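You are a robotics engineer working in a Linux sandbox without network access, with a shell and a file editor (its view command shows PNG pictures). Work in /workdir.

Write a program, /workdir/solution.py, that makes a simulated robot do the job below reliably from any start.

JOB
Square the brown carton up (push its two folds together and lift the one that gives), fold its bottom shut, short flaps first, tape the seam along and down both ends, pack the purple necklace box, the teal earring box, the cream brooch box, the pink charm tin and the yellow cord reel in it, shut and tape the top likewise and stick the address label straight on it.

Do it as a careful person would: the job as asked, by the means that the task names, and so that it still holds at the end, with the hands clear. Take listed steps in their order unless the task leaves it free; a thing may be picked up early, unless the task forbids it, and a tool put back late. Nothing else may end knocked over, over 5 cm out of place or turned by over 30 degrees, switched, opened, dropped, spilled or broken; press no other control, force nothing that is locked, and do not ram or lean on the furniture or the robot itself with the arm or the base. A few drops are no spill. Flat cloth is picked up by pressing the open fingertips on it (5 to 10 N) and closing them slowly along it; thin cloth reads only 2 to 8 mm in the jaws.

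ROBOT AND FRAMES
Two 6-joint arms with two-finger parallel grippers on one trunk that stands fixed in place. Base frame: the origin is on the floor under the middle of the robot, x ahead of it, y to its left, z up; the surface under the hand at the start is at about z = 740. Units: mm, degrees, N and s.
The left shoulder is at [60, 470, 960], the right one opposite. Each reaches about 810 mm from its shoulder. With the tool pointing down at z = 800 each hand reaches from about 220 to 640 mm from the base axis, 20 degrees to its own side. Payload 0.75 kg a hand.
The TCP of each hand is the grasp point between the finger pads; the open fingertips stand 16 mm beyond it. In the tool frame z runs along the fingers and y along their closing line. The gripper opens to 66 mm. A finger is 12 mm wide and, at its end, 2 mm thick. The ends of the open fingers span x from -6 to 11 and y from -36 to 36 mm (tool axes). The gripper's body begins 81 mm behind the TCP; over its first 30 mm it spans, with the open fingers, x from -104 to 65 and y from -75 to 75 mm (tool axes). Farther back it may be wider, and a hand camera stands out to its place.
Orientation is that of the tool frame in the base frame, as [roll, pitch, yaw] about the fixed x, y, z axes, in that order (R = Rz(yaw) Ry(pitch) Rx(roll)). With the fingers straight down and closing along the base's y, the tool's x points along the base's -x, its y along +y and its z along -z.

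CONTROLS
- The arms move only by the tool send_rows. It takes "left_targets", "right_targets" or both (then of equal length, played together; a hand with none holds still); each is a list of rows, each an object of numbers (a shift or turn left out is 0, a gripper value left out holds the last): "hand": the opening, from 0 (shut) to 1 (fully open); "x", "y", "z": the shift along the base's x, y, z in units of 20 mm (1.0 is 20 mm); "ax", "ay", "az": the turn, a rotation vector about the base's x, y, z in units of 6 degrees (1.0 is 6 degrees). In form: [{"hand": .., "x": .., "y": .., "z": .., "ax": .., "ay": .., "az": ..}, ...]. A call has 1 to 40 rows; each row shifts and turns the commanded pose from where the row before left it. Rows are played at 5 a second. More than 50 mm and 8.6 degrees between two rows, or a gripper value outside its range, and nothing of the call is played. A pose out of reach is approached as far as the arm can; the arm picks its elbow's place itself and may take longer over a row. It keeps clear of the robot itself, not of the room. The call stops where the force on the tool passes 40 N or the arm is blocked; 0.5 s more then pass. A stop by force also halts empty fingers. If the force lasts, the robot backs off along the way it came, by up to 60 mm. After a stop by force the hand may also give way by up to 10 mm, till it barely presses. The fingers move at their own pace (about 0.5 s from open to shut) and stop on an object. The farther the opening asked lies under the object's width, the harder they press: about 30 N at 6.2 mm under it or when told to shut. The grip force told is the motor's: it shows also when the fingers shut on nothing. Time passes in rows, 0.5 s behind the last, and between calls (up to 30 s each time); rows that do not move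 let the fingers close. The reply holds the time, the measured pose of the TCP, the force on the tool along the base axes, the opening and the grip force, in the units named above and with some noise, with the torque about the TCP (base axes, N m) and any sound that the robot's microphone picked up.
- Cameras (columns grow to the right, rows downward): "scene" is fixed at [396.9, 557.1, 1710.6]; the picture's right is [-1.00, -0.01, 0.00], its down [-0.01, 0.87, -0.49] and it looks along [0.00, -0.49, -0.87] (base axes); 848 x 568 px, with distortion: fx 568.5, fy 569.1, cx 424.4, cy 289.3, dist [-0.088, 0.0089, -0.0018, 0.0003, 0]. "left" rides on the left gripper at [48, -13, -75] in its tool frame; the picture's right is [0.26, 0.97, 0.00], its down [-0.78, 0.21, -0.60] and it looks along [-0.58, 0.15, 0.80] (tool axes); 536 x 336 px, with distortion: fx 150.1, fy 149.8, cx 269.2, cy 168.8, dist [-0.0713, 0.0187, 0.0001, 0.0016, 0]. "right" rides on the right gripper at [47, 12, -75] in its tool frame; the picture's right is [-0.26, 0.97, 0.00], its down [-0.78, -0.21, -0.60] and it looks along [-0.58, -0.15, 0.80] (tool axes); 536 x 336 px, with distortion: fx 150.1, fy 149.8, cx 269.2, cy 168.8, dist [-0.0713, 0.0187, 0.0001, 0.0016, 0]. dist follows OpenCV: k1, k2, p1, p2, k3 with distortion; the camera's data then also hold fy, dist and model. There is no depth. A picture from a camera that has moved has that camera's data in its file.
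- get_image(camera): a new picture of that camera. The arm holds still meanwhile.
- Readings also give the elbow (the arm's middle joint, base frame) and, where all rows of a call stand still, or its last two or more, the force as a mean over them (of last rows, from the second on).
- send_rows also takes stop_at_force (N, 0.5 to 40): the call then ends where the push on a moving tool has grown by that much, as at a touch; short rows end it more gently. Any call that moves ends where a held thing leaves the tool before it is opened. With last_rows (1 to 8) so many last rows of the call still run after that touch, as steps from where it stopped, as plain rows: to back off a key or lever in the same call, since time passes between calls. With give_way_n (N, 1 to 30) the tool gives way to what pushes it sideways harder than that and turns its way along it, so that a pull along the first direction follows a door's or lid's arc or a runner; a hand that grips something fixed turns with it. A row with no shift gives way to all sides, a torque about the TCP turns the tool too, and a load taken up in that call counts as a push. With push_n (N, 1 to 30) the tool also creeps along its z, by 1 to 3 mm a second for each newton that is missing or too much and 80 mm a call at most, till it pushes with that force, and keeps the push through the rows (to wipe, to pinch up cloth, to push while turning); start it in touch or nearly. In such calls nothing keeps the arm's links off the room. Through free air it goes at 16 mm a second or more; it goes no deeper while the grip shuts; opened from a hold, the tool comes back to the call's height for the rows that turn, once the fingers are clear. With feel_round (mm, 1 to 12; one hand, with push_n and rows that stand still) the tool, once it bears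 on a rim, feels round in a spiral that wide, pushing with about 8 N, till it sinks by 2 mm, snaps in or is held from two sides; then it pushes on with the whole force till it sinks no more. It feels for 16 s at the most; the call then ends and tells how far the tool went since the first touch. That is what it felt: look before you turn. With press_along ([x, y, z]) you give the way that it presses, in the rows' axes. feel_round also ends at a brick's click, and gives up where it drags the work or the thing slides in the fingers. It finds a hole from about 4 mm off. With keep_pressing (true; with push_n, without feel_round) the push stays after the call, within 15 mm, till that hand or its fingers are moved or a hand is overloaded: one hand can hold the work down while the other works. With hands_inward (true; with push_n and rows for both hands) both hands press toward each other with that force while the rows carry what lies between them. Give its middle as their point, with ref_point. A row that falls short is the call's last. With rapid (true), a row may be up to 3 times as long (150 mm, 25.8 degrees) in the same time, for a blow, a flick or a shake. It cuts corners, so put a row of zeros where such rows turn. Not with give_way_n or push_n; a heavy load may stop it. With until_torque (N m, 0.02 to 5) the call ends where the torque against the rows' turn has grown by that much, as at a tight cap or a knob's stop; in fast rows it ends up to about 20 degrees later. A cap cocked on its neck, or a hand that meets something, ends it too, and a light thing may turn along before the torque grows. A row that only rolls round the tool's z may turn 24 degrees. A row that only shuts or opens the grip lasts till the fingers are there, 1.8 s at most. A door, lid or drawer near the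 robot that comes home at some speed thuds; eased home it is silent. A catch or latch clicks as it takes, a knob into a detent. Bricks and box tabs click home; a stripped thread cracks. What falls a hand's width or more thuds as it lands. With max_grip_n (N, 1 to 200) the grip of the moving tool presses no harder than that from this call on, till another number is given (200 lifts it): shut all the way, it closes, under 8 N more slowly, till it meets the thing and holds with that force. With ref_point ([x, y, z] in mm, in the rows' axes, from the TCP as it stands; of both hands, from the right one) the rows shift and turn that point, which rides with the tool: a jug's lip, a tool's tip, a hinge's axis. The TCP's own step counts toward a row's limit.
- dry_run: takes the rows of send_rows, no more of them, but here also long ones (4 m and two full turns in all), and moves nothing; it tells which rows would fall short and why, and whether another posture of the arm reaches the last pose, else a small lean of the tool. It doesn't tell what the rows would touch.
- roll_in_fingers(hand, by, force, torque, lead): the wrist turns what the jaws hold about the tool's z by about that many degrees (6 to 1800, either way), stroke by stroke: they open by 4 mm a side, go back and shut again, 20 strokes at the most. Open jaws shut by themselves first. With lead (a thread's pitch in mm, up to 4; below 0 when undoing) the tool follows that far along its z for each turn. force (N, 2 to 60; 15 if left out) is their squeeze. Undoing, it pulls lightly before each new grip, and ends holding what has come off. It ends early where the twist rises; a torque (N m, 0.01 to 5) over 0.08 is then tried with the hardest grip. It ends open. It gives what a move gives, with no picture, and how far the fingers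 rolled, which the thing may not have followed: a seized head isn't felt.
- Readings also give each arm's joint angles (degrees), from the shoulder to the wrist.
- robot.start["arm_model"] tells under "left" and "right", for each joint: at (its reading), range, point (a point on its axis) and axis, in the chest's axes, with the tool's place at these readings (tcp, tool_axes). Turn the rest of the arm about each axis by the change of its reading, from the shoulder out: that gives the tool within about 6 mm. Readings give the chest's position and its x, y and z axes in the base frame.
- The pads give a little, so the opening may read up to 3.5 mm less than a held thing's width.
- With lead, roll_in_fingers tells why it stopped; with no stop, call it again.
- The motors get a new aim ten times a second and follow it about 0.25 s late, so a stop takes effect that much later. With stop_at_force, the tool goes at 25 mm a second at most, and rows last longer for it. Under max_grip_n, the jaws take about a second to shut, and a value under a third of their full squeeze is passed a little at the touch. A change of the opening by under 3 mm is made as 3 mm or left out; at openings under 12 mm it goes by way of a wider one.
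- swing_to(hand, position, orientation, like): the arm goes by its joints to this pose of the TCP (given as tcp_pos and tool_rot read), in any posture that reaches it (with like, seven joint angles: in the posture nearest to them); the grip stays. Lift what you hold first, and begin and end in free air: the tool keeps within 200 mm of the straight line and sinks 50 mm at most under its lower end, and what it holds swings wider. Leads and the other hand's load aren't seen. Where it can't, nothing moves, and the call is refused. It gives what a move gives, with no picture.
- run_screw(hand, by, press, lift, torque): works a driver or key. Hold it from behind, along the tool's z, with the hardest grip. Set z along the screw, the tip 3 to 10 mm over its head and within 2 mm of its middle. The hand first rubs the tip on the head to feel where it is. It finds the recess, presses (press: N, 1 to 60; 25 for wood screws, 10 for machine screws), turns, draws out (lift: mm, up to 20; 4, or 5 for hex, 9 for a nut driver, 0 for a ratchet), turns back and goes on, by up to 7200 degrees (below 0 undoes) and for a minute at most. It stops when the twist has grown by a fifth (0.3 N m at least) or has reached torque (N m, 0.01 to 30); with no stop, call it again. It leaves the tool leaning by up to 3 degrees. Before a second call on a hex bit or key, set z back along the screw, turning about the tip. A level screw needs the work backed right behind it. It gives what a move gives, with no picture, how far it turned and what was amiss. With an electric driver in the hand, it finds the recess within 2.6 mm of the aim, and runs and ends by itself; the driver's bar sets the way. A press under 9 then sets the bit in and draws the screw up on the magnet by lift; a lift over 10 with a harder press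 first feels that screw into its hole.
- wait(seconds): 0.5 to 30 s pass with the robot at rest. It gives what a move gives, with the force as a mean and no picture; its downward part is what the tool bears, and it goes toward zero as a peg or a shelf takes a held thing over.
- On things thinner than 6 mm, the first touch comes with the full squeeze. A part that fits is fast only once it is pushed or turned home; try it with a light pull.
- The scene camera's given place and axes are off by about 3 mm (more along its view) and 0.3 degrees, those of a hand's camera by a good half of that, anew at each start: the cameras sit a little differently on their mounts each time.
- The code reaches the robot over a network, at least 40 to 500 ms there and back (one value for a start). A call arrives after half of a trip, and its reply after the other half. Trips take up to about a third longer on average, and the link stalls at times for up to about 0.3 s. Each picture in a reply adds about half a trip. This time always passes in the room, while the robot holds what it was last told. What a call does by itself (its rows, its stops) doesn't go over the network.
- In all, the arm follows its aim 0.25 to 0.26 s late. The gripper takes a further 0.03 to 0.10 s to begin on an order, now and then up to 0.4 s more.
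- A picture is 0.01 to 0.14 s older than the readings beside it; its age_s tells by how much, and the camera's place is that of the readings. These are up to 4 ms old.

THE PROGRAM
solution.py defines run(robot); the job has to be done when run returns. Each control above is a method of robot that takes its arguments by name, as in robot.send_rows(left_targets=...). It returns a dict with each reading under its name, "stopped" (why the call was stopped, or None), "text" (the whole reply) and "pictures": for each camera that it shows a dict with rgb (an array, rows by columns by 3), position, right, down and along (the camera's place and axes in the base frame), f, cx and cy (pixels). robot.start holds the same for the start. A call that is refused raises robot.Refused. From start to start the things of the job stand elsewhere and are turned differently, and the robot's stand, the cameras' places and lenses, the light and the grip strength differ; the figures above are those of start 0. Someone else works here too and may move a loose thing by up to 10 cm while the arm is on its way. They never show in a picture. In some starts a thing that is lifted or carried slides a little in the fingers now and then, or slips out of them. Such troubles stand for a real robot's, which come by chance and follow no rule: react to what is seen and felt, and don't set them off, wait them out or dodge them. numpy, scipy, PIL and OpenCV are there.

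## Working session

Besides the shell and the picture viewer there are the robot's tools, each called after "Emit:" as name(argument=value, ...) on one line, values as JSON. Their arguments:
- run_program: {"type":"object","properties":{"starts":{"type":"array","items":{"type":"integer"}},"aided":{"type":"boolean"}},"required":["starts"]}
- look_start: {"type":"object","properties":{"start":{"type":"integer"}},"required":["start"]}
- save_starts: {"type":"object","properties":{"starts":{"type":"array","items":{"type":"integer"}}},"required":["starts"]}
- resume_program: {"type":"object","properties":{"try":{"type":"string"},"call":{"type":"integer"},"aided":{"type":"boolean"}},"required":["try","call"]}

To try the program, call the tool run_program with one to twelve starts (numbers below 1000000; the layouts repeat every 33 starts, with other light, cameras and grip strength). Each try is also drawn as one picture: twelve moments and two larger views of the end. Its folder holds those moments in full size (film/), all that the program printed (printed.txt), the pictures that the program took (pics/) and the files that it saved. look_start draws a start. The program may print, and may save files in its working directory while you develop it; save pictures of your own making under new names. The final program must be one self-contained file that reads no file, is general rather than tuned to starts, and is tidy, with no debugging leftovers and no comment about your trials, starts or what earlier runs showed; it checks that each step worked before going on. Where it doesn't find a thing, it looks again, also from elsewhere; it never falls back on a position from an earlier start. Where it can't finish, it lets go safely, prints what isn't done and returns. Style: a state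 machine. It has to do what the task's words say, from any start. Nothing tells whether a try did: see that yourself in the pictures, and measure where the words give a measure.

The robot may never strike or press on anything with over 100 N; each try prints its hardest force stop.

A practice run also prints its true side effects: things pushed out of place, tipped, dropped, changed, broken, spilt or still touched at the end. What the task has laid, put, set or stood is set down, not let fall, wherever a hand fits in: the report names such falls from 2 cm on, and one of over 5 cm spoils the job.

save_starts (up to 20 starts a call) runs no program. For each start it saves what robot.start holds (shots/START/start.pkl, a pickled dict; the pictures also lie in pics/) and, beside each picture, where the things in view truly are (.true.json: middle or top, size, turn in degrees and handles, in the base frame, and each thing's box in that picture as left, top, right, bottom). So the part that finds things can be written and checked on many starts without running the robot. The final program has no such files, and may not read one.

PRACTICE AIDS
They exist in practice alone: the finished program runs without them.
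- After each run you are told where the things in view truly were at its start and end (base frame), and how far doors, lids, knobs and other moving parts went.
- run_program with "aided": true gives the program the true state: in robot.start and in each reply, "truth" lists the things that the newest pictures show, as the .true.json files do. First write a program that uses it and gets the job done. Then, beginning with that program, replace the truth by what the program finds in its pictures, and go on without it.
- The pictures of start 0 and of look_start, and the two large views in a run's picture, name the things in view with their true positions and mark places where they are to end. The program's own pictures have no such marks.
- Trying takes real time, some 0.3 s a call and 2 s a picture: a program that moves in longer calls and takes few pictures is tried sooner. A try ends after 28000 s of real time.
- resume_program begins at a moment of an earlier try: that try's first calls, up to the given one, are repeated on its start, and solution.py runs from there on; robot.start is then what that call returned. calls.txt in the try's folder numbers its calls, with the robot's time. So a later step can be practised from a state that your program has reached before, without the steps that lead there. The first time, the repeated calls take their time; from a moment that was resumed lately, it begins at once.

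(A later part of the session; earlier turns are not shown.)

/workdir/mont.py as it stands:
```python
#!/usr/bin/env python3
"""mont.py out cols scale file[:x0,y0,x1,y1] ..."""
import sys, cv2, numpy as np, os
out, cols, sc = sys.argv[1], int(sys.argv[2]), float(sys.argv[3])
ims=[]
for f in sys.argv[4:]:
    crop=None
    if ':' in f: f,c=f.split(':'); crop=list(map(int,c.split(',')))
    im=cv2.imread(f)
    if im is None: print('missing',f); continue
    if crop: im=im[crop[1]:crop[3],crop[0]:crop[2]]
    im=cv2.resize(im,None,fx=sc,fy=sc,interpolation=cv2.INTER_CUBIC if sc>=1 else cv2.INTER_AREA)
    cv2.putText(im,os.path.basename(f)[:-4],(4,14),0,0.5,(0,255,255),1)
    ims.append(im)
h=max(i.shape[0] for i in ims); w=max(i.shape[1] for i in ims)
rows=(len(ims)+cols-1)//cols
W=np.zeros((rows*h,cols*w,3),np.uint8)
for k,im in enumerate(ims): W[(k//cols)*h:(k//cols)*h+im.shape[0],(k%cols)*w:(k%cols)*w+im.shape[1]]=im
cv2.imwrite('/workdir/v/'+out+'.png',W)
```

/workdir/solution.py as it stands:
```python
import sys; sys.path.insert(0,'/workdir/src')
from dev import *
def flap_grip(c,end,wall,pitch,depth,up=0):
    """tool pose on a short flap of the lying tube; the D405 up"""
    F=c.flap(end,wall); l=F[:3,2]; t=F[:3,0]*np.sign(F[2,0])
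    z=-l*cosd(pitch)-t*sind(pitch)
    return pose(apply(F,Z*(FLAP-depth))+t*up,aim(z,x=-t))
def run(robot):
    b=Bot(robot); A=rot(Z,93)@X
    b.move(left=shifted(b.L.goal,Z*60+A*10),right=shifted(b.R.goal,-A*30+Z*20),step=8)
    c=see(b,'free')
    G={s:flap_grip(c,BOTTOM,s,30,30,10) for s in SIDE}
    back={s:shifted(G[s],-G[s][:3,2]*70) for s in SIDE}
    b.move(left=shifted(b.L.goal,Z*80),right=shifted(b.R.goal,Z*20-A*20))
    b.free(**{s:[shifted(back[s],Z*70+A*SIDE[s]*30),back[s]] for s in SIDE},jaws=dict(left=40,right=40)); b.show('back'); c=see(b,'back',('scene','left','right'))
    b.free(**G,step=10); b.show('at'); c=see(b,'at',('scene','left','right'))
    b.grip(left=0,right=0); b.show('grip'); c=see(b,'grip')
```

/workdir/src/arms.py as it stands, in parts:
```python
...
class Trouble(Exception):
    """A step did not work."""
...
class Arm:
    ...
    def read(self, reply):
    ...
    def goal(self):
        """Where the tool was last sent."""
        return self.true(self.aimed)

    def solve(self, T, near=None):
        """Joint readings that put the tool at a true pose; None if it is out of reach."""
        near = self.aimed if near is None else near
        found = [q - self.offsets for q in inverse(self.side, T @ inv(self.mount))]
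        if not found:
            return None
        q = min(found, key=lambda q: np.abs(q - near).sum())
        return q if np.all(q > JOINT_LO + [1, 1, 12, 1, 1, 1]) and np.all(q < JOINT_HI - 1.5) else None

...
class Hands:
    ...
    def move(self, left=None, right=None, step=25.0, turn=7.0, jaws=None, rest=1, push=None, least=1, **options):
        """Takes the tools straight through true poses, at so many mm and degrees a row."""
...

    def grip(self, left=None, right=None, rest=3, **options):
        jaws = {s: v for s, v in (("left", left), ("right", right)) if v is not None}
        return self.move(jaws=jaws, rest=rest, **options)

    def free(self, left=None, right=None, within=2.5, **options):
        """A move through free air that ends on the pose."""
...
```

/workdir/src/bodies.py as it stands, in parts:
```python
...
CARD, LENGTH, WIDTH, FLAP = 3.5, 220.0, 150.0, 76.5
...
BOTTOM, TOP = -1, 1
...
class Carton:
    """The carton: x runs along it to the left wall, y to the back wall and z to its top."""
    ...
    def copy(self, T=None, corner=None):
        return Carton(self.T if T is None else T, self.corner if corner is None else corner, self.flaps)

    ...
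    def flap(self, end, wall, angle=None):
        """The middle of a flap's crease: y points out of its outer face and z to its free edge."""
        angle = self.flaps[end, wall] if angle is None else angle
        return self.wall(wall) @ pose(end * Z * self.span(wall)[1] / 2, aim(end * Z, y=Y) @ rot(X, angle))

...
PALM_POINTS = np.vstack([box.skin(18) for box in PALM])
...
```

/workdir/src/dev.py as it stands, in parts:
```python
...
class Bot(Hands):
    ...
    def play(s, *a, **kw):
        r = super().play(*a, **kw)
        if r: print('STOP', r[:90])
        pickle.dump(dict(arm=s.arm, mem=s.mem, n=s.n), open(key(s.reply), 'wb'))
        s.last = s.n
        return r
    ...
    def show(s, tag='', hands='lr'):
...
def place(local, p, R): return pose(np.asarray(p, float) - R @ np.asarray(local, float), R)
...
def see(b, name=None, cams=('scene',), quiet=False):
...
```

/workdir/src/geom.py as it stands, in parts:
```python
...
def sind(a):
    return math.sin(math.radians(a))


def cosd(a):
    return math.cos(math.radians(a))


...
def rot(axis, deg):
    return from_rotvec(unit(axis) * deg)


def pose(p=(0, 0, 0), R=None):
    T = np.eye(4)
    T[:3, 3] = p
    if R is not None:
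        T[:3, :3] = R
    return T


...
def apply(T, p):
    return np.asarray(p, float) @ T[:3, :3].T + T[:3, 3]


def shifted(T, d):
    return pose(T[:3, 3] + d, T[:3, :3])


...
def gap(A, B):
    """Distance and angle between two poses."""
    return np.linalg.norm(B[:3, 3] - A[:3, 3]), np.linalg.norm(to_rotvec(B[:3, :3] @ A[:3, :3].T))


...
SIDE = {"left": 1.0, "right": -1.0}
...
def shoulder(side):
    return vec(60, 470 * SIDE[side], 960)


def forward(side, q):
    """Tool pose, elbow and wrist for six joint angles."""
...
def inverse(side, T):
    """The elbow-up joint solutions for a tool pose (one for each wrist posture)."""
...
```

```bash
cd /workdir && python3 - <<'EOF'
import re
s=open('src/arms.py').read()
s=s.replace('''    def grip(self, left=None''','''    def glide(self, left=None, right=None, step=40.0, jaws=None, rest=1, **options):
        """Takes the arms through true poses by the shortest way of their joints."""
        ways = {s: w if isinstance(w, list) else [w] for s, w in (("left", left), ("right", right)) if w is not None}
        joints = {s: [self.arm[s].aimed] for s in ways}
        for i in range(max(len(w) for w in ways.values())):
            legs = {}
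            for s, way in ways.items():
                T = way[min(i, len(way) - 1)]
                legs[s] = joints[s][-1], T if T.ndim == 1 else self.arm[s].solve(T)
                if legs[s][1] is None:
                    raise Trouble(f"the {s} hand cannot reach {np.round(T[:3, 3])}")
            n = max(1, math.ceil(max(max(gap(*(forward(s, q)[0] for q in leg))[0] / step, np.abs(leg[1] - leg[0]).max() * 5.5 / step)
                                     for s, leg in legs.items())))
            for s, (a, b) in legs.items():
                joints[s] += [a + (b - a) * (k + 1) / n for k in range(n)]
        return self.play({s: [(q, np.zeros(3)) for q in run[1:] + run[-1:] * rest] for s, run in joints.items()}, jaws or {}, **options)

    def grip(self, left=None''')
s=s.replace('''        q = min(found, key=lambda q: np.abs(q - near).sum())
''','''        q = found[0]
''')
open('src/arms.py','w').write(s)
EOF
cat > exp/c2.py <<'EOF'
import sys; sys.path.insert(0,'/workdir/src'); sys.path.insert(0,'/workdir')
from dev import *
from solution import flap_grip
A=rot(Z,93.5)@X
c=Carton(pose((493,-82,795),np.column_stack([A,Z,np.cross(A,Z)])),42.4)
for p in (15,25,30,40):
  for s in SIDE:
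    T=flap_grip(c,BOTTOM,s,p,30,10); q=inverse(s,T); w=T[:3,3]-200*T[:3,2]
    print(p,s,w,np.linalg.norm(w-shoulder(s)).round(),q[0] if q else None, apply(T,PALM_POINTS)[:,2].min().round())
EOF
python3 exp/c2.py
```

```text
15 left [202.8 -34.1 837.9] 538.0 [ 74.2  64.7  66.1 -83.1  82.6  81.7] 744.0
15 right [ 216.4 -256.   835.4] 293.0 [  53.8   43.8  133.5 -140.5   77.9 -133.2] 741.0
25 left [216.2 -57.5 860. ] 559.0 [ 73.5  66.6  56.6 -72.9  85.9  73.1] 753.0
25 right [ 229.8 -279.4  857.4] 275.0 [  48.3   38.7  137.3 -153.6   69.8 -131.5] 750.0
30 left [225.  -68.4 870.5] 570.0 [ 73.   68.1  50.9 -68.2  88.5  68.7] 757.0
30 right [ 238.5 -290.3  867.9] 270.0 [  45.2   36.2  138.5 -160.7   65.3 -130.2] 755.0
40 left [246.2 -88.2 889.7] 593.0 [ 71.6  73.6  35.4 -60.2  96.1  59.4] 766.0
40 right [ 259.8 -310.2  887.1] 266.0 [  38.7   31.8  139.2 -176.3   55.3 -125.6] 763.0
```

```bash
cd /workdir && cat > solution.py <<'EOF'
import sys; sys.path.insert(0,'/workdir/src')
from dev import *
def flap_grip(c,end,wall,pitch,depth,up=0):
    """tool pose on a short flap of the lying tube; the D405 up"""
    F=c.flap(end,wall); l=F[:3,2]; t=F[:3,0]*np.sign(F[2,0])
    z=-l*cosd(pitch)-t*sind(pitch)
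    return pose(apply(F,Z*(FLAP-depth))+t*up,aim(z,x=-t))
def run(robot):
    b=Bot(robot); A=rot(Z,93)@X
    b.move(left=shifted(b.L.goal,Z*10+A*25),step=4); c=see(b,'rel0')
    b.move(left=shifted(b.L.goal,Z*50+A*25),step=6); c=see(b,'rel1')
    G=flap_grip(c,BOTTOM,'left',30,20,15); back=shifted(G,-G[:3,2]*65)
    b.move(left=shifted(b.L.goal,Z*80+A*20))
    b.glide(left=[shifted(back,Z*70+A*100),back],jaws=dict(left=40)); b.show('back','l'); c=see(b,'back',('scene','left'))
    b.free(left=G,step=10); b.show('at','l'); c=see(b,'at',('scene','left'))
    b.grip(left=0); b.show('grip','l'); c=see(b,'grip')
    g=inv(c.flap(BOTTOM,'left'))@b.L.goal
    b.move(right=[shifted(b.R.goal,-A*30),shifted(b.R.goal,-A*50+Z*60)],step=8); c=see(b,'rfree')
    d=c.copy(pose((480,-10,818.5),np.column_stack([Y,Z,X])),90)
    b.move(left=d.flap(BOTTOM,'left')@g,step=8,turn=3); b.show('sq','l'); c=see(b,'sq')
    G=flap_grip(c,BOTTOM,'right',30,20,15); back=shifted(G,-G[:3,2]*65)
    b.glide(right=[shifted(back,Z*70-A*100),back],jaws=dict(right=40))
    b.free(right=G,step=10); b.grip(right=0); b.show('grip2'); c=see(b,'grip2',('scene','left','right'))
EOF
```

```text
(no output)
```

Emit:
resume_program(try="runs/030_start0", call=32, aided=true)

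```text
start 0: the program crashed; ended at 73 s after 16 calls; force stops 0; side effects: none; picture: runs/032_start0/film.png
truly, at the start (base frame, mm): brown carton middle [484.0, 89.0, 742.0], turned -87.0 degrees; purple necklace box middle [355.0, 327.0, 765.0], turned 92.0 degrees; teal earring box middle [459.0, 288.0, 767.0], turned 92.0 degrees; cream brooch box middle [451.0, 381.0, 766.0], turned 92.0 degrees; pink charm tin middle [558.0, 296.0, 768.0], turned 95.0 degrees; yellow cord reel middle [551.0, 390.0, 769.0], turned 95.0 degrees; address label middle [405.0, -452.0, 815.0], turned -93.0 degrees; brown carton back bottom flap middle [402.0, -65.0, 751.0], turned to 0.0 degrees (shut 90.0, open 0.0); brown carton back wall middle [491.0, -61.0, 751.0], turned to 178.0 degrees (shut 90.0, open 0.0); brown carton front bottom flap middle [396.0, 85.0, 742.0], turned to 0.0 degrees (shut 90.0, open 0.0); brown carton left bottom flap middle [398.0, 120.0, 748.0], turned to 0.0 degrees (shut 90.0, open 0.0); brown carton back top flap middle [580.0, -57.0, 751.0], turned to 0.0 degrees (shut 90.0, open 0.0); brown carton left wall middle [483.0, 124.0, 748.0], turned to 2.0 degrees (shut 90.0, open 0.0); red tape gun middle [450.0, -293.0, 769.0], turned -3.0 degrees; grey project board middle [460.0, 336.0, 745.0], turned 95.0 degrees; brown carton front top flap middle [573.0, 92.0, 742.0], turned to 0.0 degrees (shut 90.0, open 0.0)
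truly, at the end (base frame, mm): brown carton middle [363.0, 20.0, 742.0], turned -54.0 degrees; purple necklace box middle [355.0, 327.0, 765.0], turned 92.0 degrees; brown carton inside top [327.0, -6.0, 818.0], turned -54.0 degrees; teal earring box middle [455.0, 293.0, 767.0], turned 92.0 degrees; cream brooch box middle [451.0, 381.0, 766.0], turned 92.0 degrees; pink charm tin middle [558.0, 296.0, 768.0], turned 95.0 degrees; yellow cord reel middle [551.0, 390.0, 769.0], turned 95.0 degrees; address label middle [405.0, -452.0, 815.0], turned -93.0 degrees; brown carton left wall middle [339.0, 53.0, 772.0], turned to 20.9 degrees (shut 90.0, open 0.0); brown carton left top flap middle [408.0, 103.0, 772.0], turned to 0.0 degrees (shut 90.0, open 0.0); brown carton front top flap middle [435.0, 72.0, 742.0], turned to 1.0 degrees (shut 90.0, open 0.0); brown carton left bottom flap middle [270.0, 3.0, 773.0], turned to -0.9 degrees (shut 90.0, open 0.0); red tape gun middle [454.0, -296.0, 769.0], turned -5.0 degrees; brown carton back wall middle [446.0, -93.0, 799.0], turned to 159.1 degrees (shut 90.0, open 0.0); brown carton back top flap middle [517.0, -41.0, 799.0], turned to 0.0 degrees (shut 90.0, open 0.0); brown carton right bottom flap middle [401.0, -176.0, 769.0], turned to 0.3 degrees (shut 90.0, open 0.0)
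truly, parts that move: brown carton back bottom flap turns from 90 (shut) to 0 (open) degrees: 0 at the start, 0 to 0.1 on the way, 0.1 at the end; brown carton back wall turns from 90 (shut) to 0 (open) degrees: 178 at the start, 110.7 to 178 on the way, 159.1 at the end; brown carton front bottom flap turns from 90 (shut) to 0 (open) degrees: 0 at the start, 0 to 1 on the way, 1 at the end; brown carton left bottom flap turns from 90 (shut) to 0 (open) degrees: 0 at the start, -0.9 to 0 on the way, -0.9 at the end; brown carton back top flap turns from 90 (shut) to 0 (open) degrees: 0 at the start, 0 to 0 on the way, 0 at the end; brown carton left wall turns from 90 (shut) to 0 (open) degrees: 2 at the start, 2 to 69.3 on the way, 20.9 at the end; brown carton front top flap turns from 90 (shut) to 0 (open) degrees: 0 at the start, 0 to 1 on the way, 1 at the end; brown carton right bottom flap turns from 90 (shut) to 0 (open) degrees: 0.1 at the start, 0.1 to 0.3 on the way, 0.3 at the end
    rel0 c=490,-44,817 x=-0.08,1.00,0.04 z=1.00,0.08,-0.02 th=65.0 B=1,0,0,0 T=0,0,0,-0 err=0.8
    rel1 c=489,-30,843 x=-0.07,0.98,0.18 z=1.00,0.08,-0.02 th=58.4 B=1,0,0,0 T=0,0,0,-0 err=0.6
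[38] back | L p=323,36,899 e=-2,0,-3 r=0,-0,0 F=-2,18,3 j=40
    back c=404,-37,770 x=-0.59,0.81,-0.00 z=0.81,0.59,-0.00 th=20.9 B=1,-1,0,0 T=0,0,0,0 err=0.6
[42] at | L p=379,62,879 e=0,1,2 r=-0,-0,-0 F=4,-16,-7 j=40
    at c=404,-37,770 x=-0.59,0.81,-0.00 z=0.81,0.59,-0.00 th=20.9 B=1,-1,0,0 T=1,0,0,0 err=0.6
[45] grip | L p=379,62,879 e=0,1,2 r=-0,-0,-0 F=4,-15,-7 j=0
    grip c=404,-37,770 x=-0.59,0.81,-0.00 z=0.81,0.59,-0.00 th=20.9 B=1,-1,0,0 T=1,0,0,0 err=0.5
    rfree c=404,-37,770 x=-0.59,0.81,-0.00 z=0.81,0.59,-0.00 th=20.9 B=1,-1,0,0 T=1,0,0,0 err=0.5
Traceback (most recent call last):
  File "solution.py", line 20, in run
    b.move(left=d.flap(BOTTOM,'left')@g,step=8,turn=3); b.show('sq','l'); c=see(b,'sq')
    ~~~~~~^^^^^^^^^^^^^^^^^^^^^^^^^^^^^^^^^^^^^^^^^^^^
  File "/workdir/src/arms.py", line 178, in move
    raise Trouble(f"the {s} hand cannot reach {np.round(T[:3, 3])}")
arms.Trouble: the left hand cannot reach [490. 168. 872.]
```

```bash
cd /workdir && ls runs/032_start0/film; python3 mont.py m 3 0.9 runs/032_start0/film/0[1-6]*.png; python3 mont.py m 3 1.1 $(for f in runs/032_start0/film/0[0-5]*.png; do echo $f:220,100,680,500; done)
```

```text
00_26s.png
01_32s.png
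02_37s.png
03_44s.png
04_47s.png
05_50s.png
06_60s.png
07_61s.png
08_66s.png
09_68s.png
10_72s.png
11_73s.png
```

View /workdir/v/m.png

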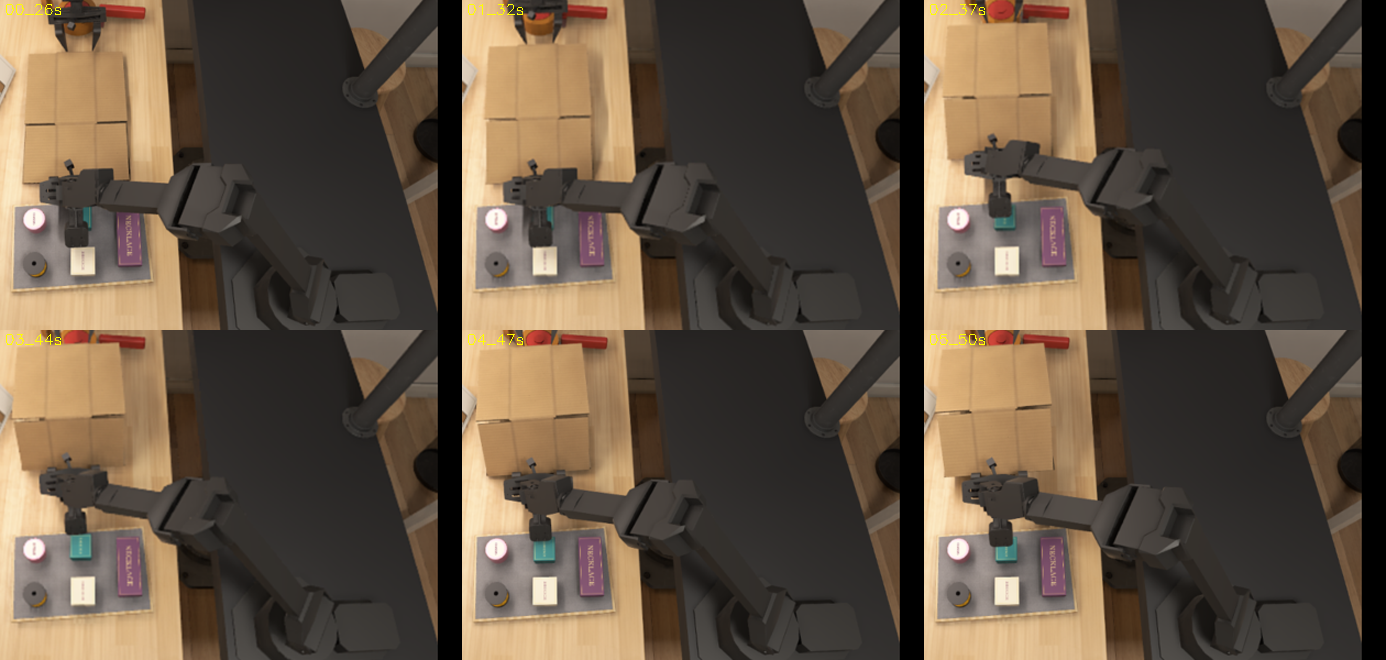

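```bash
cd /workdir && cat > solution.py <<'EOF'
import sys; sys.path.insert(0,'/workdir/src')
from dev import *
def run(robot):
    b=Bot(robot)
    A=rot(Z,93)@X
    f=vec(9,0,16)
    L=lambda p,l=23: place(f,p,aim(-Z*cosd(l)-A*sind(l),x=-A)); R=lambda p,l=23: place(f,p,aim(-Z*cosd(l)+A*sind(l),x=A))
    mid=(apply(b.L.at,f)+apply(b.R.at,f))/2; print(apply(b.L.at,f),apply(b.R.at,f))
    for th,F,l in ((15,14,23),(25,9,23),(35,5,24),(45,2,26),(60,0,30),(80,0,35),(100,0,40)):
        D=math.sqrt(220**2+150**2+66000*cosd(th)); h=33000*sind(th)/D; mid[2]=743+h
        st=b.move(left=L(mid+A*(D-5)/2,l),right=R(mid-A*(D-5)/2,l),push=dict(left=-A*F,right=A*F),step=6,turn=3); b.show(th); c=see(b,'a%d'%th)
        if st: break
    see(b,'h',('left','right'))
    mid[2]+=60; mid[0]-=50
    b.move(left=L(mid+A*(D-8)/2,l),right=R(mid-A*(D-8)/2,l),step=6); b.show('up'); see(b,'up')
    for l in (60,80):
        b.move(left=L(mid+A*(D-10)/2,l),right=R(mid-A*(D-10)/2,l),step=8,turn=3); b.show(l); see(b,'l%d'%l,('scene','left','right'))
EOF
```

```text
(no output)
```

Emit:
resume_program(try="runs/020_start0", call=19, aided=true)

```text
start 0: the program ran to its end; ended at 58 s after 26 calls; force stops 0; side effects: order carton is still touched; order carton right is still touched; order carton left is still touched; picture: runs/033_start0/film.png
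truly, at the start (base frame, mm): brown carton middle [484.0, 89.0, 742.0], turned -87.0 degrees; purple necklace box middle [355.0, 327.0, 765.0], turned 92.0 degrees; teal earring box middle [459.0, 288.0, 767.0], turned 92.0 degrees; cream brooch box middle [451.0, 381.0, 766.0], turned 92.0 degrees; pink charm tin middle [558.0, 296.0, 768.0], turned 95.0 degrees; yellow cord reel middle [551.0, 390.0, 769.0], turned 95.0 degrees; address label middle [405.0, -452.0, 815.0], turned -93.0 degrees; brown carton back bottom flap middle [402.0, -65.0, 751.0], turned to 0.0 degrees (shut 90.0, open 0.0); brown carton back wall middle [491.0, -61.0, 751.0], turned to 178.0 degrees (shut 90.0, open 0.0); brown carton front bottom flap middle [396.0, 85.0, 742.0], turned to 0.0 degrees (shut 90.0, open 0.0); brown carton left bottom flap middle [398.0, 120.0, 748.0], turned to 0.0 degrees (shut 90.0, open 0.0); brown carton back top flap middle [580.0, -57.0, 751.0], turned to 0.0 degrees (shut 90.0, open 0.0); brown carton left wall middle [483.0, 124.0, 748.0], turned to 2.0 degrees (shut 90.0, open 0.0); red tape gun middle [450.0, -293.0, 769.0], turned -3.0 degrees; grey project board middle [460.0, 336.0, 745.0], turned 95.0 degrees; brown carton front top flap middle [573.0, 92.0, 742.0], turned to 0.0 degrees (shut 90.0, open 0.0)
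truly, at the end (base frame, mm): brown carton middle [429.0, 51.0, 860.0], turned -87.0 degrees; purple necklace box middle [355.0, 327.0, 765.0], turned 92.0 degrees; teal earring box middle [459.0, 288.0, 767.0], turned 92.0 degrees; cream brooch box middle [451.0, 381.0, 766.0], turned 92.0 degrees; pink charm tin middle [558.0, 296.0, 768.0], turned 95.0 degrees; yellow cord reel middle [551.0, 390.0, 769.0], turned 95.0 degrees; address label middle [405.0, -452.0, 815.0], turned -93.0 degrees; brown carton right wall middle [435.0, -70.0, 857.0], turned to 103.0 degrees (shut 90.0, open 0.0); brown carton left wall middle [427.0, 102.0, 1000.0], turned to 103.0 degrees (shut 90.0, open 0.0); brown carton right bottom flap middle [350.0, -74.0, 858.0], turned to 0.1 degrees (shut 90.0, open 0.0); brown carton left bottom flap middle [343.0, 98.0, 1000.0], turned to 0.0 degrees (shut 90.0, open 0.0); brown carton right top flap middle [520.0, -66.0, 857.0], turned to -0.0 degrees (shut 90.0, open 0.0); brown carton left top flap middle [512.0, 107.0, 999.0], turned to 0.0 degrees (shut 90.0, open 0.0); brown carton back wall middle [434.0, -19.0, 997.0], turned to 77.0 degrees (shut 90.0, open 0.0); brown carton front bottom flap middle [340.0, 46.0, 861.0], turned to 0.4 degrees (shut 90.0, open 0.0); brown carton back bottom flap middle [345.0, -23.0, 998.0], turned to 0.0 degrees (shut 90.0, open 0.0)
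truly, parts that move: brown carton back bottom flap turns from 90 (shut) to 0 (open) degrees: 0 at the start, 0 to 0 on the way, 0 at the end; brown carton back wall turns from 90 (shut) to 0 (open) degrees: 178 at the start, 77 to 178 on the way, 77 at the end; brown carton front bottom flap turns from 90 (shut) to 0 (open) degrees: 0 at the start, 0 to 0.4 on the way, 0.4 at the end; brown carton left bottom flap turns from 90 (shut) to 0 (open) degrees: 0 at the start, 0 to 0 on the way, 0 at the end; brown carton back top flap turns from 90 (shut) to 0 (open) degrees: 0 at the start, 0 to 0 on the way, 0 at the end; brown carton left wall turns from 90 (shut) to 0 (open) degrees: 2 at the start, 2 to 103 on the way, 103 at the end; brown carton front top flap turns from 90 (shut) to 0 (open) degrees: 0 at the start, 0 to 0 on the way, 0 at the end; brown carton right bottom flap turns from 90 (shut) to 0 (open) degrees: 0.1 at the start, 0.1 to 0.1 on the way, 0.1 at the end
[468.4 196.5 744.4] [ 483.2 -167.4  761.2]
[20] 15 | L p=463,211,774 e=-2,1,-4 r=0,0,-0 F=14,7,-9 j=66 | R p=484,-181,772 e=-2,-0,-5 r=-0,1,0 F=17,-6,-8 j=66
    a15 c=476,14,762 x=-0.05,0.99,0.09 z=1.00,0.05,0.01 th=11.4 B=0,0,0,0 T=0,0,0,-0 err=0.9
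[22] 25 | L p=464,208,789 e=-2,1,-4 r=-0,0,-0 F=-2,9,-8 j=66 | R p=484,-179,786 e=-2,-1,-6 r=0,0,0 F=-0,-10,-11 j=66
    a25 c=476,14,777 x=-0.05,0.99,0.16 z=1.00,0.05,-0.00 th=21.4 B=0,0,0,0 T=0,0,0,-0 err=0.6
[24] 35 | L p=465,205,806 e=-1,1,-2 r=0,0,-0 F=2,5,-8 j=66 | R p=484,-176,801 e=-1,-1,-6 r=-0,0,0 F=-1,-6,-8 j=66
    a35 c=477,14,793 x=-0.05,0.97,0.24 z=1.00,0.05,0.01 th=31.6 B=0,0,0,0 T=0,0,0,-0 err=0.7
[26] 45 | L p=467,200,820 e=0,2,-2 r=0,-0,-0 F=5,2,-7 j=66 | R p=484,-172,816 e=-1,-3,-6 r=-0,0,0 F=1,-3,-9 j=66
    a45 c=478,13,808 x=-0.05,0.95,0.30 z=1.00,0.05,0.01 th=41.5 B=0,0,0,0 T=0,0,0,-0 err=0.6
[28] 60 | L p=468,193,839 e=2,4,-2 r=0,0,-0 F=3,1,-7 j=66 | R p=487,-163,837 e=3,-4,-4 r=-0,-0,0 F=7,1,-8 j=66
    a60 c=481,14,829 x=-0.05,0.92,0.38 z=1.00,0.05,0.00 th=54.8 B=0,0,0,0 T=0,0,0,-0 err=0.6
[30] 80 | L p=470,175,861 e=3,3,-3 r=-0,0,-0 F=-2,4,-8 j=66 | R p=486,-147,859 e=2,-4,-5 r=-0,0,0 F=-0,-4,-8 j=66
    a80 c=482,13,853 x=-0.05,0.86,0.51 z=1.00,0.05,0.00 th=76.3 B=0,0,0,0 T=0,0,0,-0 err=0.8
[32] 100 | L p=472,155,882 e=3,4,-1 r=0,-0,0 F=-1,5,-6 j=66 | R p=485,-125,880 e=2,-3,-3 r=-0,-0,-0 F=4,-2,-8 j=66
    a100 c=482,14,875 x=-0.04,0.79,0.61 z=1.00,0.05,0.00 th=97.3 B=0,0,0,0 T=0,0,0,-0 err=0.8
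    h c=482,14,875 x=-0.04,0.79,0.61 z=1.00,0.05,0.00 th=97.4 B=0,0,0,0 T=0,0,0,-0 err=0.8
[36] up | L p=418,151,938 e=-1,1,-4 r=0,0,-0 F=14,-6,-4 j=66 | R p=433,-123,937 e=-0,-2,-6 r=-0,0,-0 F=14,7,-6 j=66
    up c=428,13,932 x=-0.03,0.78,0.62 z=1.00,0.05,-0.01 th=100.4 B=0,0,0,0 T=0,0,0,-0 err=0.8
[38] 60 | L p=419,151,932 e=-0,1,-5 r=0,0,-0 F=2,-1,5 j=66 | R p=432,-122,931 e=-1,-2,-5 r=0,0,0 F=1,0,3 j=66
    l60 c=429,15,930 x=-0.04,0.78,0.63 z=1.00,0.06,-0.00 th=101.8 B=0,0,0,0 T=0,0,0,-0 err=0.7
[42] 80 | L p=419,150,926 e=-0,1,-4 r=0,0,-0 F=2,-0,4 j=66 | R p=432,-121,925 e=-1,-2,-5 r=0,-0,-0 F=-1,-1,3 j=66
    l80 c=431,16,928 x=-0.03,0.77,0.64 z=1.00,0.05,-0.01 th=103.0 B=0,0,0,0 T=0,0,0,-0 err=0.8
```

```bash
cd /workdir
cat > solution.py <<'EOF'
import sys; sys.path.insert(0,'/workdir/src')
from dev import *
def run(robot):
    b=Bot(robot)
    f=vec(9,0,16)
    def hands(mid,D,yaw,l,r):
        A=rot(Z,yaw)@X; Rr=rot(A,r)
        return {s:place(f,mid+A*SIDE[s]*D/2,Rr@aim(-Z*cosd(l)-A*SIDE[s]*sind(l),x=-A*SIDE[s]*cosd(l)+Z*sind(l))) for s in SIDE}
    diag=lambda th: math.sqrt(220**2+150**2+66000*cosd(th))
    mid=(apply(b.L.goal,f)+apply(b.R.goal,f))/2; D=diag(100)-10
    mid=vec(410,0,955)
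    b.move(**hands(mid,D-1,92,90,0),step=8,turn=3); see(b,'r0')
    for r in (30,60,90):
        b.move(**hands(mid,D-1-r/30,92,90,r),step=8,turn=4); b.show(r); see(b,'r%d'%r)
    print(b.L.q,b.R.q)
    mid[2]=868
    b.move(**hands(mid,D-5,92,90,90),step=6); b.show('down'); see(b,'down',('scene','left','right'))
    for th in (110,120,130):
        b.move(**hands(mid,diag(th)-10,92,90,90),step=6); see(b,'in%d'%th)
        b.move(**hands(mid,diag(th-55)+0,92,90,90),step=6); b.show('out'); see(b,'out%d'%th)
EOF
```

```text
(no output)
```

Emit:
resume_program(try="runs/033_start0", call=42, aided=true)

```text
start 0: the program ran to its end; ended at 96 s after 24 calls; force stops 0; side effects: none; picture: runs/034_start0/film.png
truly, at the start (base frame, mm): brown carton middle [484.0, 89.0, 742.0], turned -87.0 degrees; purple necklace box middle [355.0, 327.0, 765.0], turned 92.0 degrees; teal earring box middle [459.0, 288.0, 767.0], turned 92.0 degrees; cream brooch box middle [451.0, 381.0, 766.0], turned 92.0 degrees; pink charm tin middle [558.0, 296.0, 768.0], turned 95.0 degrees; yellow cord reel middle [551.0, 390.0, 769.0], turned 95.0 degrees; address label middle [405.0, -452.0, 815.0], turned -93.0 degrees; brown carton back bottom flap middle [402.0, -65.0, 751.0], turned to 0.0 degrees (shut 90.0, open 0.0); brown carton back wall middle [491.0, -61.0, 751.0], turned to 178.0 degrees (shut 90.0, open 0.0); brown carton front bottom flap middle [396.0, 85.0, 742.0], turned to 0.0 degrees (shut 90.0, open 0.0); brown carton left bottom flap middle [398.0, 120.0, 748.0], turned to 0.0 degrees (shut 90.0, open 0.0); brown carton back top flap middle [580.0, -57.0, 751.0], turned to 0.0 degrees (shut 90.0, open 0.0); brown carton left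 wall middle [483.0, 124.0, 748.0], turned to 2.0 degrees (shut 90.0, open 0.0); red tape gun middle [450.0, -293.0, 769.0], turned -3.0 degrees; grey project board middle [460.0, 336.0, 745.0], turned 95.0 degrees; brown carton front top flap middle [573.0, 92.0, 742.0], turned to 0.0 degrees (shut 90.0, open 0.0)
truly, at the end (base frame, mm): brown carton middle [291.0, 63.0, 866.0], turned -127.0 degrees; purple necklace box middle [355.0, 327.0, 765.0], turned 92.0 degrees; brown carton inside top [352.0, 17.0, 911.0], turned -127.0 degrees; teal earring box middle [459.0, 288.0, 767.0], turned 92.0 degrees; cream brooch box middle [451.0, 381.0, 766.0], turned 92.0 degrees; pink charm tin middle [558.0, 296.0, 768.0], turned 95.0 degrees; yellow cord reel middle [551.0, 390.0, 769.0], turned 95.0 degrees; address label middle [405.0, -452.0, 815.0], turned -93.0 degrees; brown carton left wall middle [394.0, 83.0, 866.0], turned to 63.9 degrees (shut 90.0, open 0.0); brown carton back wall middle [361.0, -73.0, 866.0], turned to 116.1 degrees (shut 90.0, open 0.0); brown carton left top flap middle [394.0, 83.0, 782.0], turned to 0.5 degrees (shut 90.0, open 0.0); brown carton left bottom flap middle [394.0, 83.0, 951.0], turned to 0.1 degrees (shut 90.0, open 0.0); brown carton back bottom flap middle [361.0, -73.0, 955.0], turned to -0.0 degrees (shut 90.0, open 0.0); brown carton back top flap middle [361.0, -73.0, 778.0], turned to 1.0 degrees (shut 90.0, open 0.0); brown carton right wall middle [258.0, -94.0, 866.0], turned to 63.9 degrees (shut 90.0, open 0.0); brown carton front top flap middle [292.0, 63.0, 778.0], turned to 1.3 degrees (shut 90.0, open 0.0)
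truly, parts that move: brown carton back bottom flap turns from 90 (shut) to 0 (open) degrees: 0 at the start, 0 to 0 on the way, -0 at the end; brown carton back wall turns from 90 (shut) to 0 (open) degrees: 178 at the start, 75.2 to 178 on the way, 116.1 at the end; brown carton front bottom flap turns from 90 (shut) to 0 (open) degrees: 0 at the start, 0 to 3.1 on the way, 1.2 at the end; brown carton left bottom flap turns from 90 (shut) to 0 (open) degrees: 0 at the start, 0 to 0.1 on the way, 0.1 at the end; brown carton back top flap turns from 90 (shut) to 0 (open) degrees: 0 at the start, 0 to 1 on the way, 1 at the end; brown carton left wall turns from 90 (shut) to 0 (open) degrees: 2 at the start, 2 to 104.8 on the way, 63.9 at the end; brown carton front top flap turns from 90 (shut) to 0 (open) degrees: 0 at the start, 0 to 1.3 on the way, 1.3 at the end; brown carton right bottom flap turns from 90 (shut) to 0 (open) degrees: 0.1 at the start, 0.1 to 0.5 on the way, 0.5 at the end
    r0 c=411,2,924 x=0.29,0.77,0.57 z=0.86,0.05,-0.50 th=104.8 B=0,0,-0,0 T=0,0,0,-0 err=0.6
[45] 30 | L p=401,131,944 e=-0,-0,-3 r=-0,-0,-0 F=11,-3,-9 j=66 | R p=409,-133,943 e=-1,-1,-4 r=0,0,0 F=10,2,-10 j=66
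    r30 c=372,12,899 x=0.62,0.76,-0.20 z=-0.28,-0.02,-0.96 th=91.7 B=1,-0,-0,0 T=0,0,0,-0 err=0.6
[47] 60 | L p=398,132,949 e=1,1,-2 r=-0,-0,0 F=12,-2,-9 j=66 | R p=406,-133,946 e=-1,-2,-5 r=0,0,-0 F=12,1,-10 j=66
    r60 c=371,5,910 x=0.59,0.75,-0.31 z=-0.38,-0.08,-0.92 th=94.7 B=2,-0,-0,0 T=0,0,0,-0 err=0.6
[49] 90 | L p=397,131,953 e=0,1,-2 r=-0,-1,0 F=1,1,-7 j=66 | R p=406,-133,952 e=0,-1,-3 r=0,-0,-0 F=12,4,-10 j=66
    r90 c=374,-2,921 x=0.53,0.74,-0.42 z=-0.51,-0.12,-0.85 th=99.3 B=3,-0,-0,0 T=0,0,0,-0 err=0.5
[ 23.2  26.9 118.7 109.1  76.2 118.3] [ 23.1  28.6 115.5 104.6  79.4 122. ]
[51] down | L p=395,130,864 e=-2,-0,-4 r=-0,0,0 F=-8,4,7 j=66 | R p=405,-132,865 e=-1,-1,-3 r=0,0,-0 F=-8,-4,8 j=66
    down c=336,-8,866 x=0.68,0.73,-0.00 z=0.00,-0.00,-1.00 th=69.7 B=3,0,-0,0 T=1,0,1,-0 err=0.9
    in110 c=334,-8,866 x=0.67,0.75,-0.00 z=-0.00,0.00,-1.00 th=68.1 B=3,0,-0,0 T=1,0,1,-0 err=0.9
[57] out | L p=394,180,866 e=-1,-0,-2 r=-0,-0,0 F=9,-4,-12 j=66 | R p=406,-181,864 e=-1,0,-4 r=0,-0,-0 F=9,5,-12 j=66
    out110 c=334,-8,866 x=0.67,0.75,0.00 z=-0.00,0.00,-1.00 th=68.1 B=3,0,-0,0 T=1,0,1,-0 err=0.9
    in120 c=330,-7,866 x=0.64,0.77,0.00 z=0.00,0.00,-1.00 th=66.1 B=3,0,-0,0 T=1,0,1,-0 err=0.8
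[61] out | L p=395,173,867 e=0,1,-1 r=-1,-0,0 F=9,-3,-11 j=66 | R p=406,-174,865 e=-1,-0,-3 r=0,-0,-0 F=9,5,-12 j=66
    out120 c=330,-6,866 x=0.64,0.77,0.00 z=0.00,0.00,-1.00 th=66.1 B=3,0,-0,0 T=1,0,1,-0 err=0.8
    in130 c=326,-5,866 x=0.60,0.80,0.00 z=0.00,0.00,-1.00 th=63.9 B=3,0,-0,0 T=1,0,1,-0 err=0.8
[65] out | L p=395,165,868 e=-0,1,-0 r=-1,-0,0 F=10,-5,-11 j=66 | R p=406,-165,865 e=-1,-1,-3 r=0,0,-0 F=9,4,-12 j=66
    out130 c=326,-5,866 x=0.60,0.80,0.00 z=0.00,0.00,-1.00 th=63.9 B=3,0,-0,0 T=1,0,1,-0 err=0.8
```

```bash
cd /workdir
cat > solution.py <<'EOF'
import sys; sys.path.insert(0,'/workdir/src')
from dev import *
def run(robot):
    b=Bot(robot)
    f=vec(9,0,16); A=rot(Z,92)@X
    def hands(m,th,rho,ll,lr,slack=0):
        p=dict(left=m+(A*cosd(rho)+Z*sind(rho))*220+A*slack/2,right=m+(-A*cosd(th-rho)+Z*sind(th-rho))*150-A*slack/2)
        return {s:place(f,p[s],aim(-Z*cosd(l)-A*SIDE[s]*sind(l),x=-A*SIDE[s]*cosd(l)+Z*sind(l))) for s,l in (('left',ll),('right',lr))}
    level=lambda th: math.degrees(math.atan2(150*sind(th),220+150*cosd(th)))
    m=apply(b.L.goal,f)-A*220*cosd(level(100)); m[2]=743
    for th,l,dy in ((112,42,20),(124,45,40),(136,48,60)):
        b.move(**hands(m-A*dy,th,level(th),l,l,-5),step=6,turn=3); b.show(th); see(b,'a%d'%th)
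    for th,rho,l,dy in ((124,36,48,70),(114,28,46,80),(106,20,44,90),(100,12,42,100),(96,6,42,110),(92,1.5,42,110)):
        b.move(**hands(m-A*dy,th,rho,l,l,-5),step=6,turn=3); b.show(th); see(b,'b%d'%th)
    b.move(left=shifted(b.L.goal,A*25),step=4); see(b,'lfree')
    b.move(right=shifted(b.R.goal,-A*25),step=4); see(b,'rfree1')
    b.move(right=shifted(b.R.goal,-A*50),left=shifted(b.L.goal,A*20+Z*60),step=6); b.show('end'); see(b,'rfree2')
EOF
```

```text
(no output)
```

Emit:
resume_program(try="runs/033_start0", call=32, aided=true)

```text
start 0: the program ran to its end; ended at 77 s after 24 calls; force stops 0; side effects: none; picture: runs/035_start0/film.png
truly, at the start (base frame, mm): brown carton middle [484.0, 89.0, 742.0], turned -87.0 degrees; purple necklace box middle [355.0, 327.0, 765.0], turned 92.0 degrees; teal earring box middle [459.0, 288.0, 767.0], turned 92.0 degrees; cream brooch box middle [451.0, 381.0, 766.0], turned 92.0 degrees; pink charm tin middle [558.0, 296.0, 768.0], turned 95.0 degrees; yellow cord reel middle [551.0, 390.0, 769.0], turned 95.0 degrees; address label middle [405.0, -452.0, 815.0], turned -93.0 degrees; brown carton back bottom flap middle [402.0, -65.0, 751.0], turned to 0.0 degrees (shut 90.0, open 0.0); brown carton back wall middle [491.0, -61.0, 751.0], turned to 178.0 degrees (shut 90.0, open 0.0); brown carton front bottom flap middle [396.0, 85.0, 742.0], turned to 0.0 degrees (shut 90.0, open 0.0); brown carton left bottom flap middle [398.0, 120.0, 748.0], turned to 0.0 degrees (shut 90.0, open 0.0); brown carton back top flap middle [580.0, -57.0, 751.0], turned to 0.0 degrees (shut 90.0, open 0.0); brown carton left wall middle [483.0, 124.0, 748.0], turned to 2.0 degrees (shut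 90.0, open 0.0); red tape gun middle [450.0, -293.0, 769.0], turned -3.0 degrees; grey project board middle [460.0, 336.0, 745.0], turned 95.0 degrees; brown carton front top flap middle [573.0, 92.0, 742.0], turned to 0.0 degrees (shut 90.0, open 0.0)
truly, at the end (base frame, mm): brown carton middle [483.0, -41.0, 742.0], turned -87.0 degrees; purple necklace box middle [355.0, 327.0, 765.0], turned 92.0 degrees; teal earring box middle [457.0, 308.0, 767.0], turned 93.0 degrees; cream brooch box middle [451.0, 381.0, 766.0], turned 92.0 degrees; pink charm tin middle [558.0, 296.0, 768.0], turned 95.0 degrees; yellow cord reel middle [551.0, 390.0, 769.0], turned 95.0 degrees; address label middle [405.0, -452.0, 815.0], turned -93.0 degrees; brown carton left wall middle [478.0, 58.0, 818.0], turned to 79.6 degrees (shut 90.0, open 0.0); brown carton left bottom flap middle [393.0, 54.0, 818.0], turned to 0.0 degrees (shut 90.0, open 0.0); brown carton right wall middle [489.0, -166.0, 817.0], turned to 79.6 degrees (shut 90.0, open 0.0); brown carton left top flap middle [563.0, 62.0, 818.0], turned to 0.0 degrees (shut 90.0, open 0.0); brown carton right bottom flap middle [404.0, -170.0, 817.0], turned to 0.1 degrees (shut 90.0, open 0.0); red tape gun middle [454.0, -296.0, 769.0], turned -5.0 degrees; brown carton right top flap middle [573.0, -162.0, 817.0], turned to -0.0 degrees (shut 90.0, open 0.0); brown carton back wall middle [484.0, -67.0, 893.0], turned to 100.4 degrees (shut 90.0, open 0.0); brown carton back bottom flap middle [395.0, -71.0, 893.0], turned to 0.0 degrees (shut 90.0, open 0.0)
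truly, parts that move: brown carton back bottom flap turns from 90 (shut) to 0 (open) degrees: 0 at the start, 0 to 0 on the way, 0 at the end; brown carton back wall turns from 90 (shut) to 0 (open) degrees: 178 at the start, 47.5 to 178 on the way, 100.4 at the end; brown carton front bottom flap turns from 90 (shut) to 0 (open) degrees: 0 at the start, 0 to 0.4 on the way, 0.4 at the end; brown carton left bottom flap turns from 90 (shut) to 0 (open) degrees: 0 at the start, 0 to 0 on the way, 0 at the end; brown carton back top flap turns from 90 (shut) to 0 (open) degrees: 0 at the start, 0 to 0 on the way, 0 at the end; brown carton left wall turns from 90 (shut) to 0 (open) degrees: 2 at the start, 2 to 132.5 on the way, 79.6 at the end; brown carton front top flap turns from 90 (shut) to 0 (open) degrees: 0 at the start, 0 to 0 on the way, 0 at the end; brown carton right bottom flap turns from 90 (shut) to 0 (open) degrees: 0.1 at the start, 0.1 to 0.1 on the way, 0.1 at the end
[33] 112 | L p=475,126,891 e=5,5,-1 r=0,0,1 F=-13,14,4 j=66 | R p=481,-126,889 e=2,-3,-2 r=-0,-0,0 F=16,6,-4 j=66
    a112 c=484,-1,884 x=-0.03,0.76,0.65 z=1.00,0.04,-0.00 th=109.4 B=0,0,0,0 T=0,0,0,-0 err=0.8
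[35] 124 | L p=479,103,898 e=8,7,2 r=-0,-0,1 F=-12,15,7 j=66 | R p=480,-122,896 e=2,-4,-0 r=0,-0,-0 F=11,5,-2 j=66
    a124 c=486,-10,891 x=-0.02,0.72,0.69 z=1.00,0.03,0.00 th=121.1 B=0,0,0,0 T=0,0,0,-0 err=0.7
[37] 136 | L p=481,84,906 e=9,9,9 r=-1,-1,1 F=-12,19,11 j=66 | R p=480,-113,898 e=2,-4,2 r=1,-0,-0 F=-7,-8,8 j=66
    a136 c=487,-15,898 x=-0.02,0.68,0.73 z=1.00,0.03,0.00 th=132.5 B=0,0,0,0 T=0,0,0,-0 err=0.6
[39] 124 | L p=475,87,873 e=4,5,-3 r=0,0,1 F=4,2,7 j=66 | R p=480,-132,898 e=1,0,2 r=1,-0,-0 F=14,8,-3 j=66
    b124 c=484,-22,883 x=-0.05,0.81,0.59 z=1.00,0.06,0.00 th=123.1 B=0,0,0,0 T=0,0,0,-0 err=0.7
[41] 114 | L p=475,95,848 e=4,7,-3 r=0,0,1 F=3,2,4 j=66 | R p=479,-148,899 e=-0,-2,2 r=0,0,0 F=15,5,-0 j=66
    b114 c=484,-26,869 x=-0.05,0.88,0.47 z=1.00,0.05,-0.00 th=111.9 B=0,0,0,0 T=0,0,0,-0 err=0.5
[43] 106 | L p=474,98,817 e=3,8,-7 r=0,0,0 F=-8,10,5 j=66 | R p=479,-157,900 e=-0,-1,2 r=1,-0,0 F=14,6,-2 j=66
    b106 c=483,-29,853 x=-0.05,0.95,0.32 z=1.00,0.06,-0.00 th=102.9 B=0,0,0,0 T=0,0,0,-0 err=0.7
[45] 100 | L p=473,93,790 e=2,4,-5 r=0,0,0 F=-13,10,6 j=66 | R p=481,-162,901 e=1,-1,2 r=0,-0,-0 F=1,-1,-4 j=66
    b100 c=483,-35,841 x=-0.06,0.98,0.20 z=1.00,0.06,0.00 th=98.4 B=0,0,0,0 T=0,0,0,-0 err=0.8
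[47] 96 | L p=473,86,769 e=1,3,-3 r=0,0,0 F=-10,9,6 j=66 | R p=478,-166,898 e=-2,0,-1 r=0,-0,0 F=14,6,-4 j=66
    b96 c=482,-39,830 x=-0.05,0.99,0.11 z=1.00,0.05,0.00 th=96.4 B=0,0,0,0 T=0,0,0,-0 err=0.8
[49] 92 | L p=472,86,753 e=1,2,-1 r=-0,0,0 F=-12,10,9 j=66 | R p=479,-166,898 e=-1,-1,-1 r=0,-0,0 F=6,2,-2 j=66
    b92 c=482,-39,823 x=-0.06,1.00,0.03 z=1.00,0.06,-0.00 th=92.9 B=0,0,0,0 T=0,0,0,-0 err=0.8
    lfree c=483,-39,819 x=-0.05,1.00,-0.00 z=1.00,0.05,-0.00 th=91.0 B=0,0,0,0 T=0,0,0,-0 err=0.8
    rfree1 c=483,-51,818 x=-0.05,1.00,0.00 z=1.00,0.05,0.00 th=81.8 B=0,0,0,0 T=0,0,0,-0 err=0.7
[55] end | L p=469,129,813 e=-0,0,-2 r=-0,0,-0 F=13,-8,-9 j=66 | R p=481,-240,895 e=-1,-0,-4 r=0,0,0 F=14,6,-6 j=66
    rfree2 c=483,-54,818 x=-0.05,1.00,0.00 z=1.00,0.05,0.00 th=79.6 B=0,0,0,0 T=0,0,0,-0 err=0.7
```

```bash
cd /workdir
cat >> src/dev.py <<'EOF'
def flap_grip(c,end,wall,pitch,depth,up=0):
    """tool pose on a short flap of the lying tube; the D405 up"""
    F=c.flap(end,wall); l=F[:3,2]; t=F[:3,0]*np.sign(F[2,0])
    z=-l*cosd(pitch)-t*sind(pitch)
    return pose(apply(F,Z*(FLAP-depth))+t*up,aim(z,x=-t))
EOF
cat > solution.py <<'EOF'
import sys; sys.path.insert(0,'/workdir/src')
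from dev import *
def run(robot):
    b=Bot(robot); c=see(b,'s')
    G={s:flap_grip(c,BOTTOM,s,30,18,0) for s in SIDE}; back={s:shifted(G[s],-G[s][:3,2]*60) for s in SIDE}
    b.move(left=shifted(b.L.goal,Z*110+Y*20),right=shifted(b.R.goal,Z*30))
    b.glide(**{s:[shifted(back[s],Z*60+Y*SIDE[s]*110-X*30),shifted(back[s],Z*20),back[s]] for s in SIDE},jaws=dict(left=40,right=40)); b.show('back'); c=see(b,'back')
    b.free(**G,step=10); b.grip(left=0,right=0); b.show('grip'); c=see(b,'grip',('scene','left','right'))
    g={s:inv(c.flap(BOTTOM,s,0))@b.arm[s].goal for s in SIDE}
    def hold(d): return {s:d.flap(BOTTOM,s,0)@g[s] for s in SIDE}
    R0=np.column_stack([Y,Z,X])
    for a,x in ((0,470),(20,455),(45,420),(70,385),(90,370)):
        z=740+127*sind(a)+78.5*cosd(a)+8
        b.move(**hold(c.copy(pose((x,-20,z),rot(Y,a)@R0),90)),step=12,turn=4); b.show(a); see(b,'a%d'%a)
    b.move(**hold(c.copy(pose((x,-20,866),rot(Y,a)@R0),90)),step=4); see(b,'down')
    b.grip(left=30,right=30); b.move(**{s:shifted(b.arm[s].goal,-b.arm[s].goal[:3,2]*50) for s in SIDE},step=10); b.show('free'); see(b,'free',('scene','left','right'))
EOF
```

```text
(no output)
```

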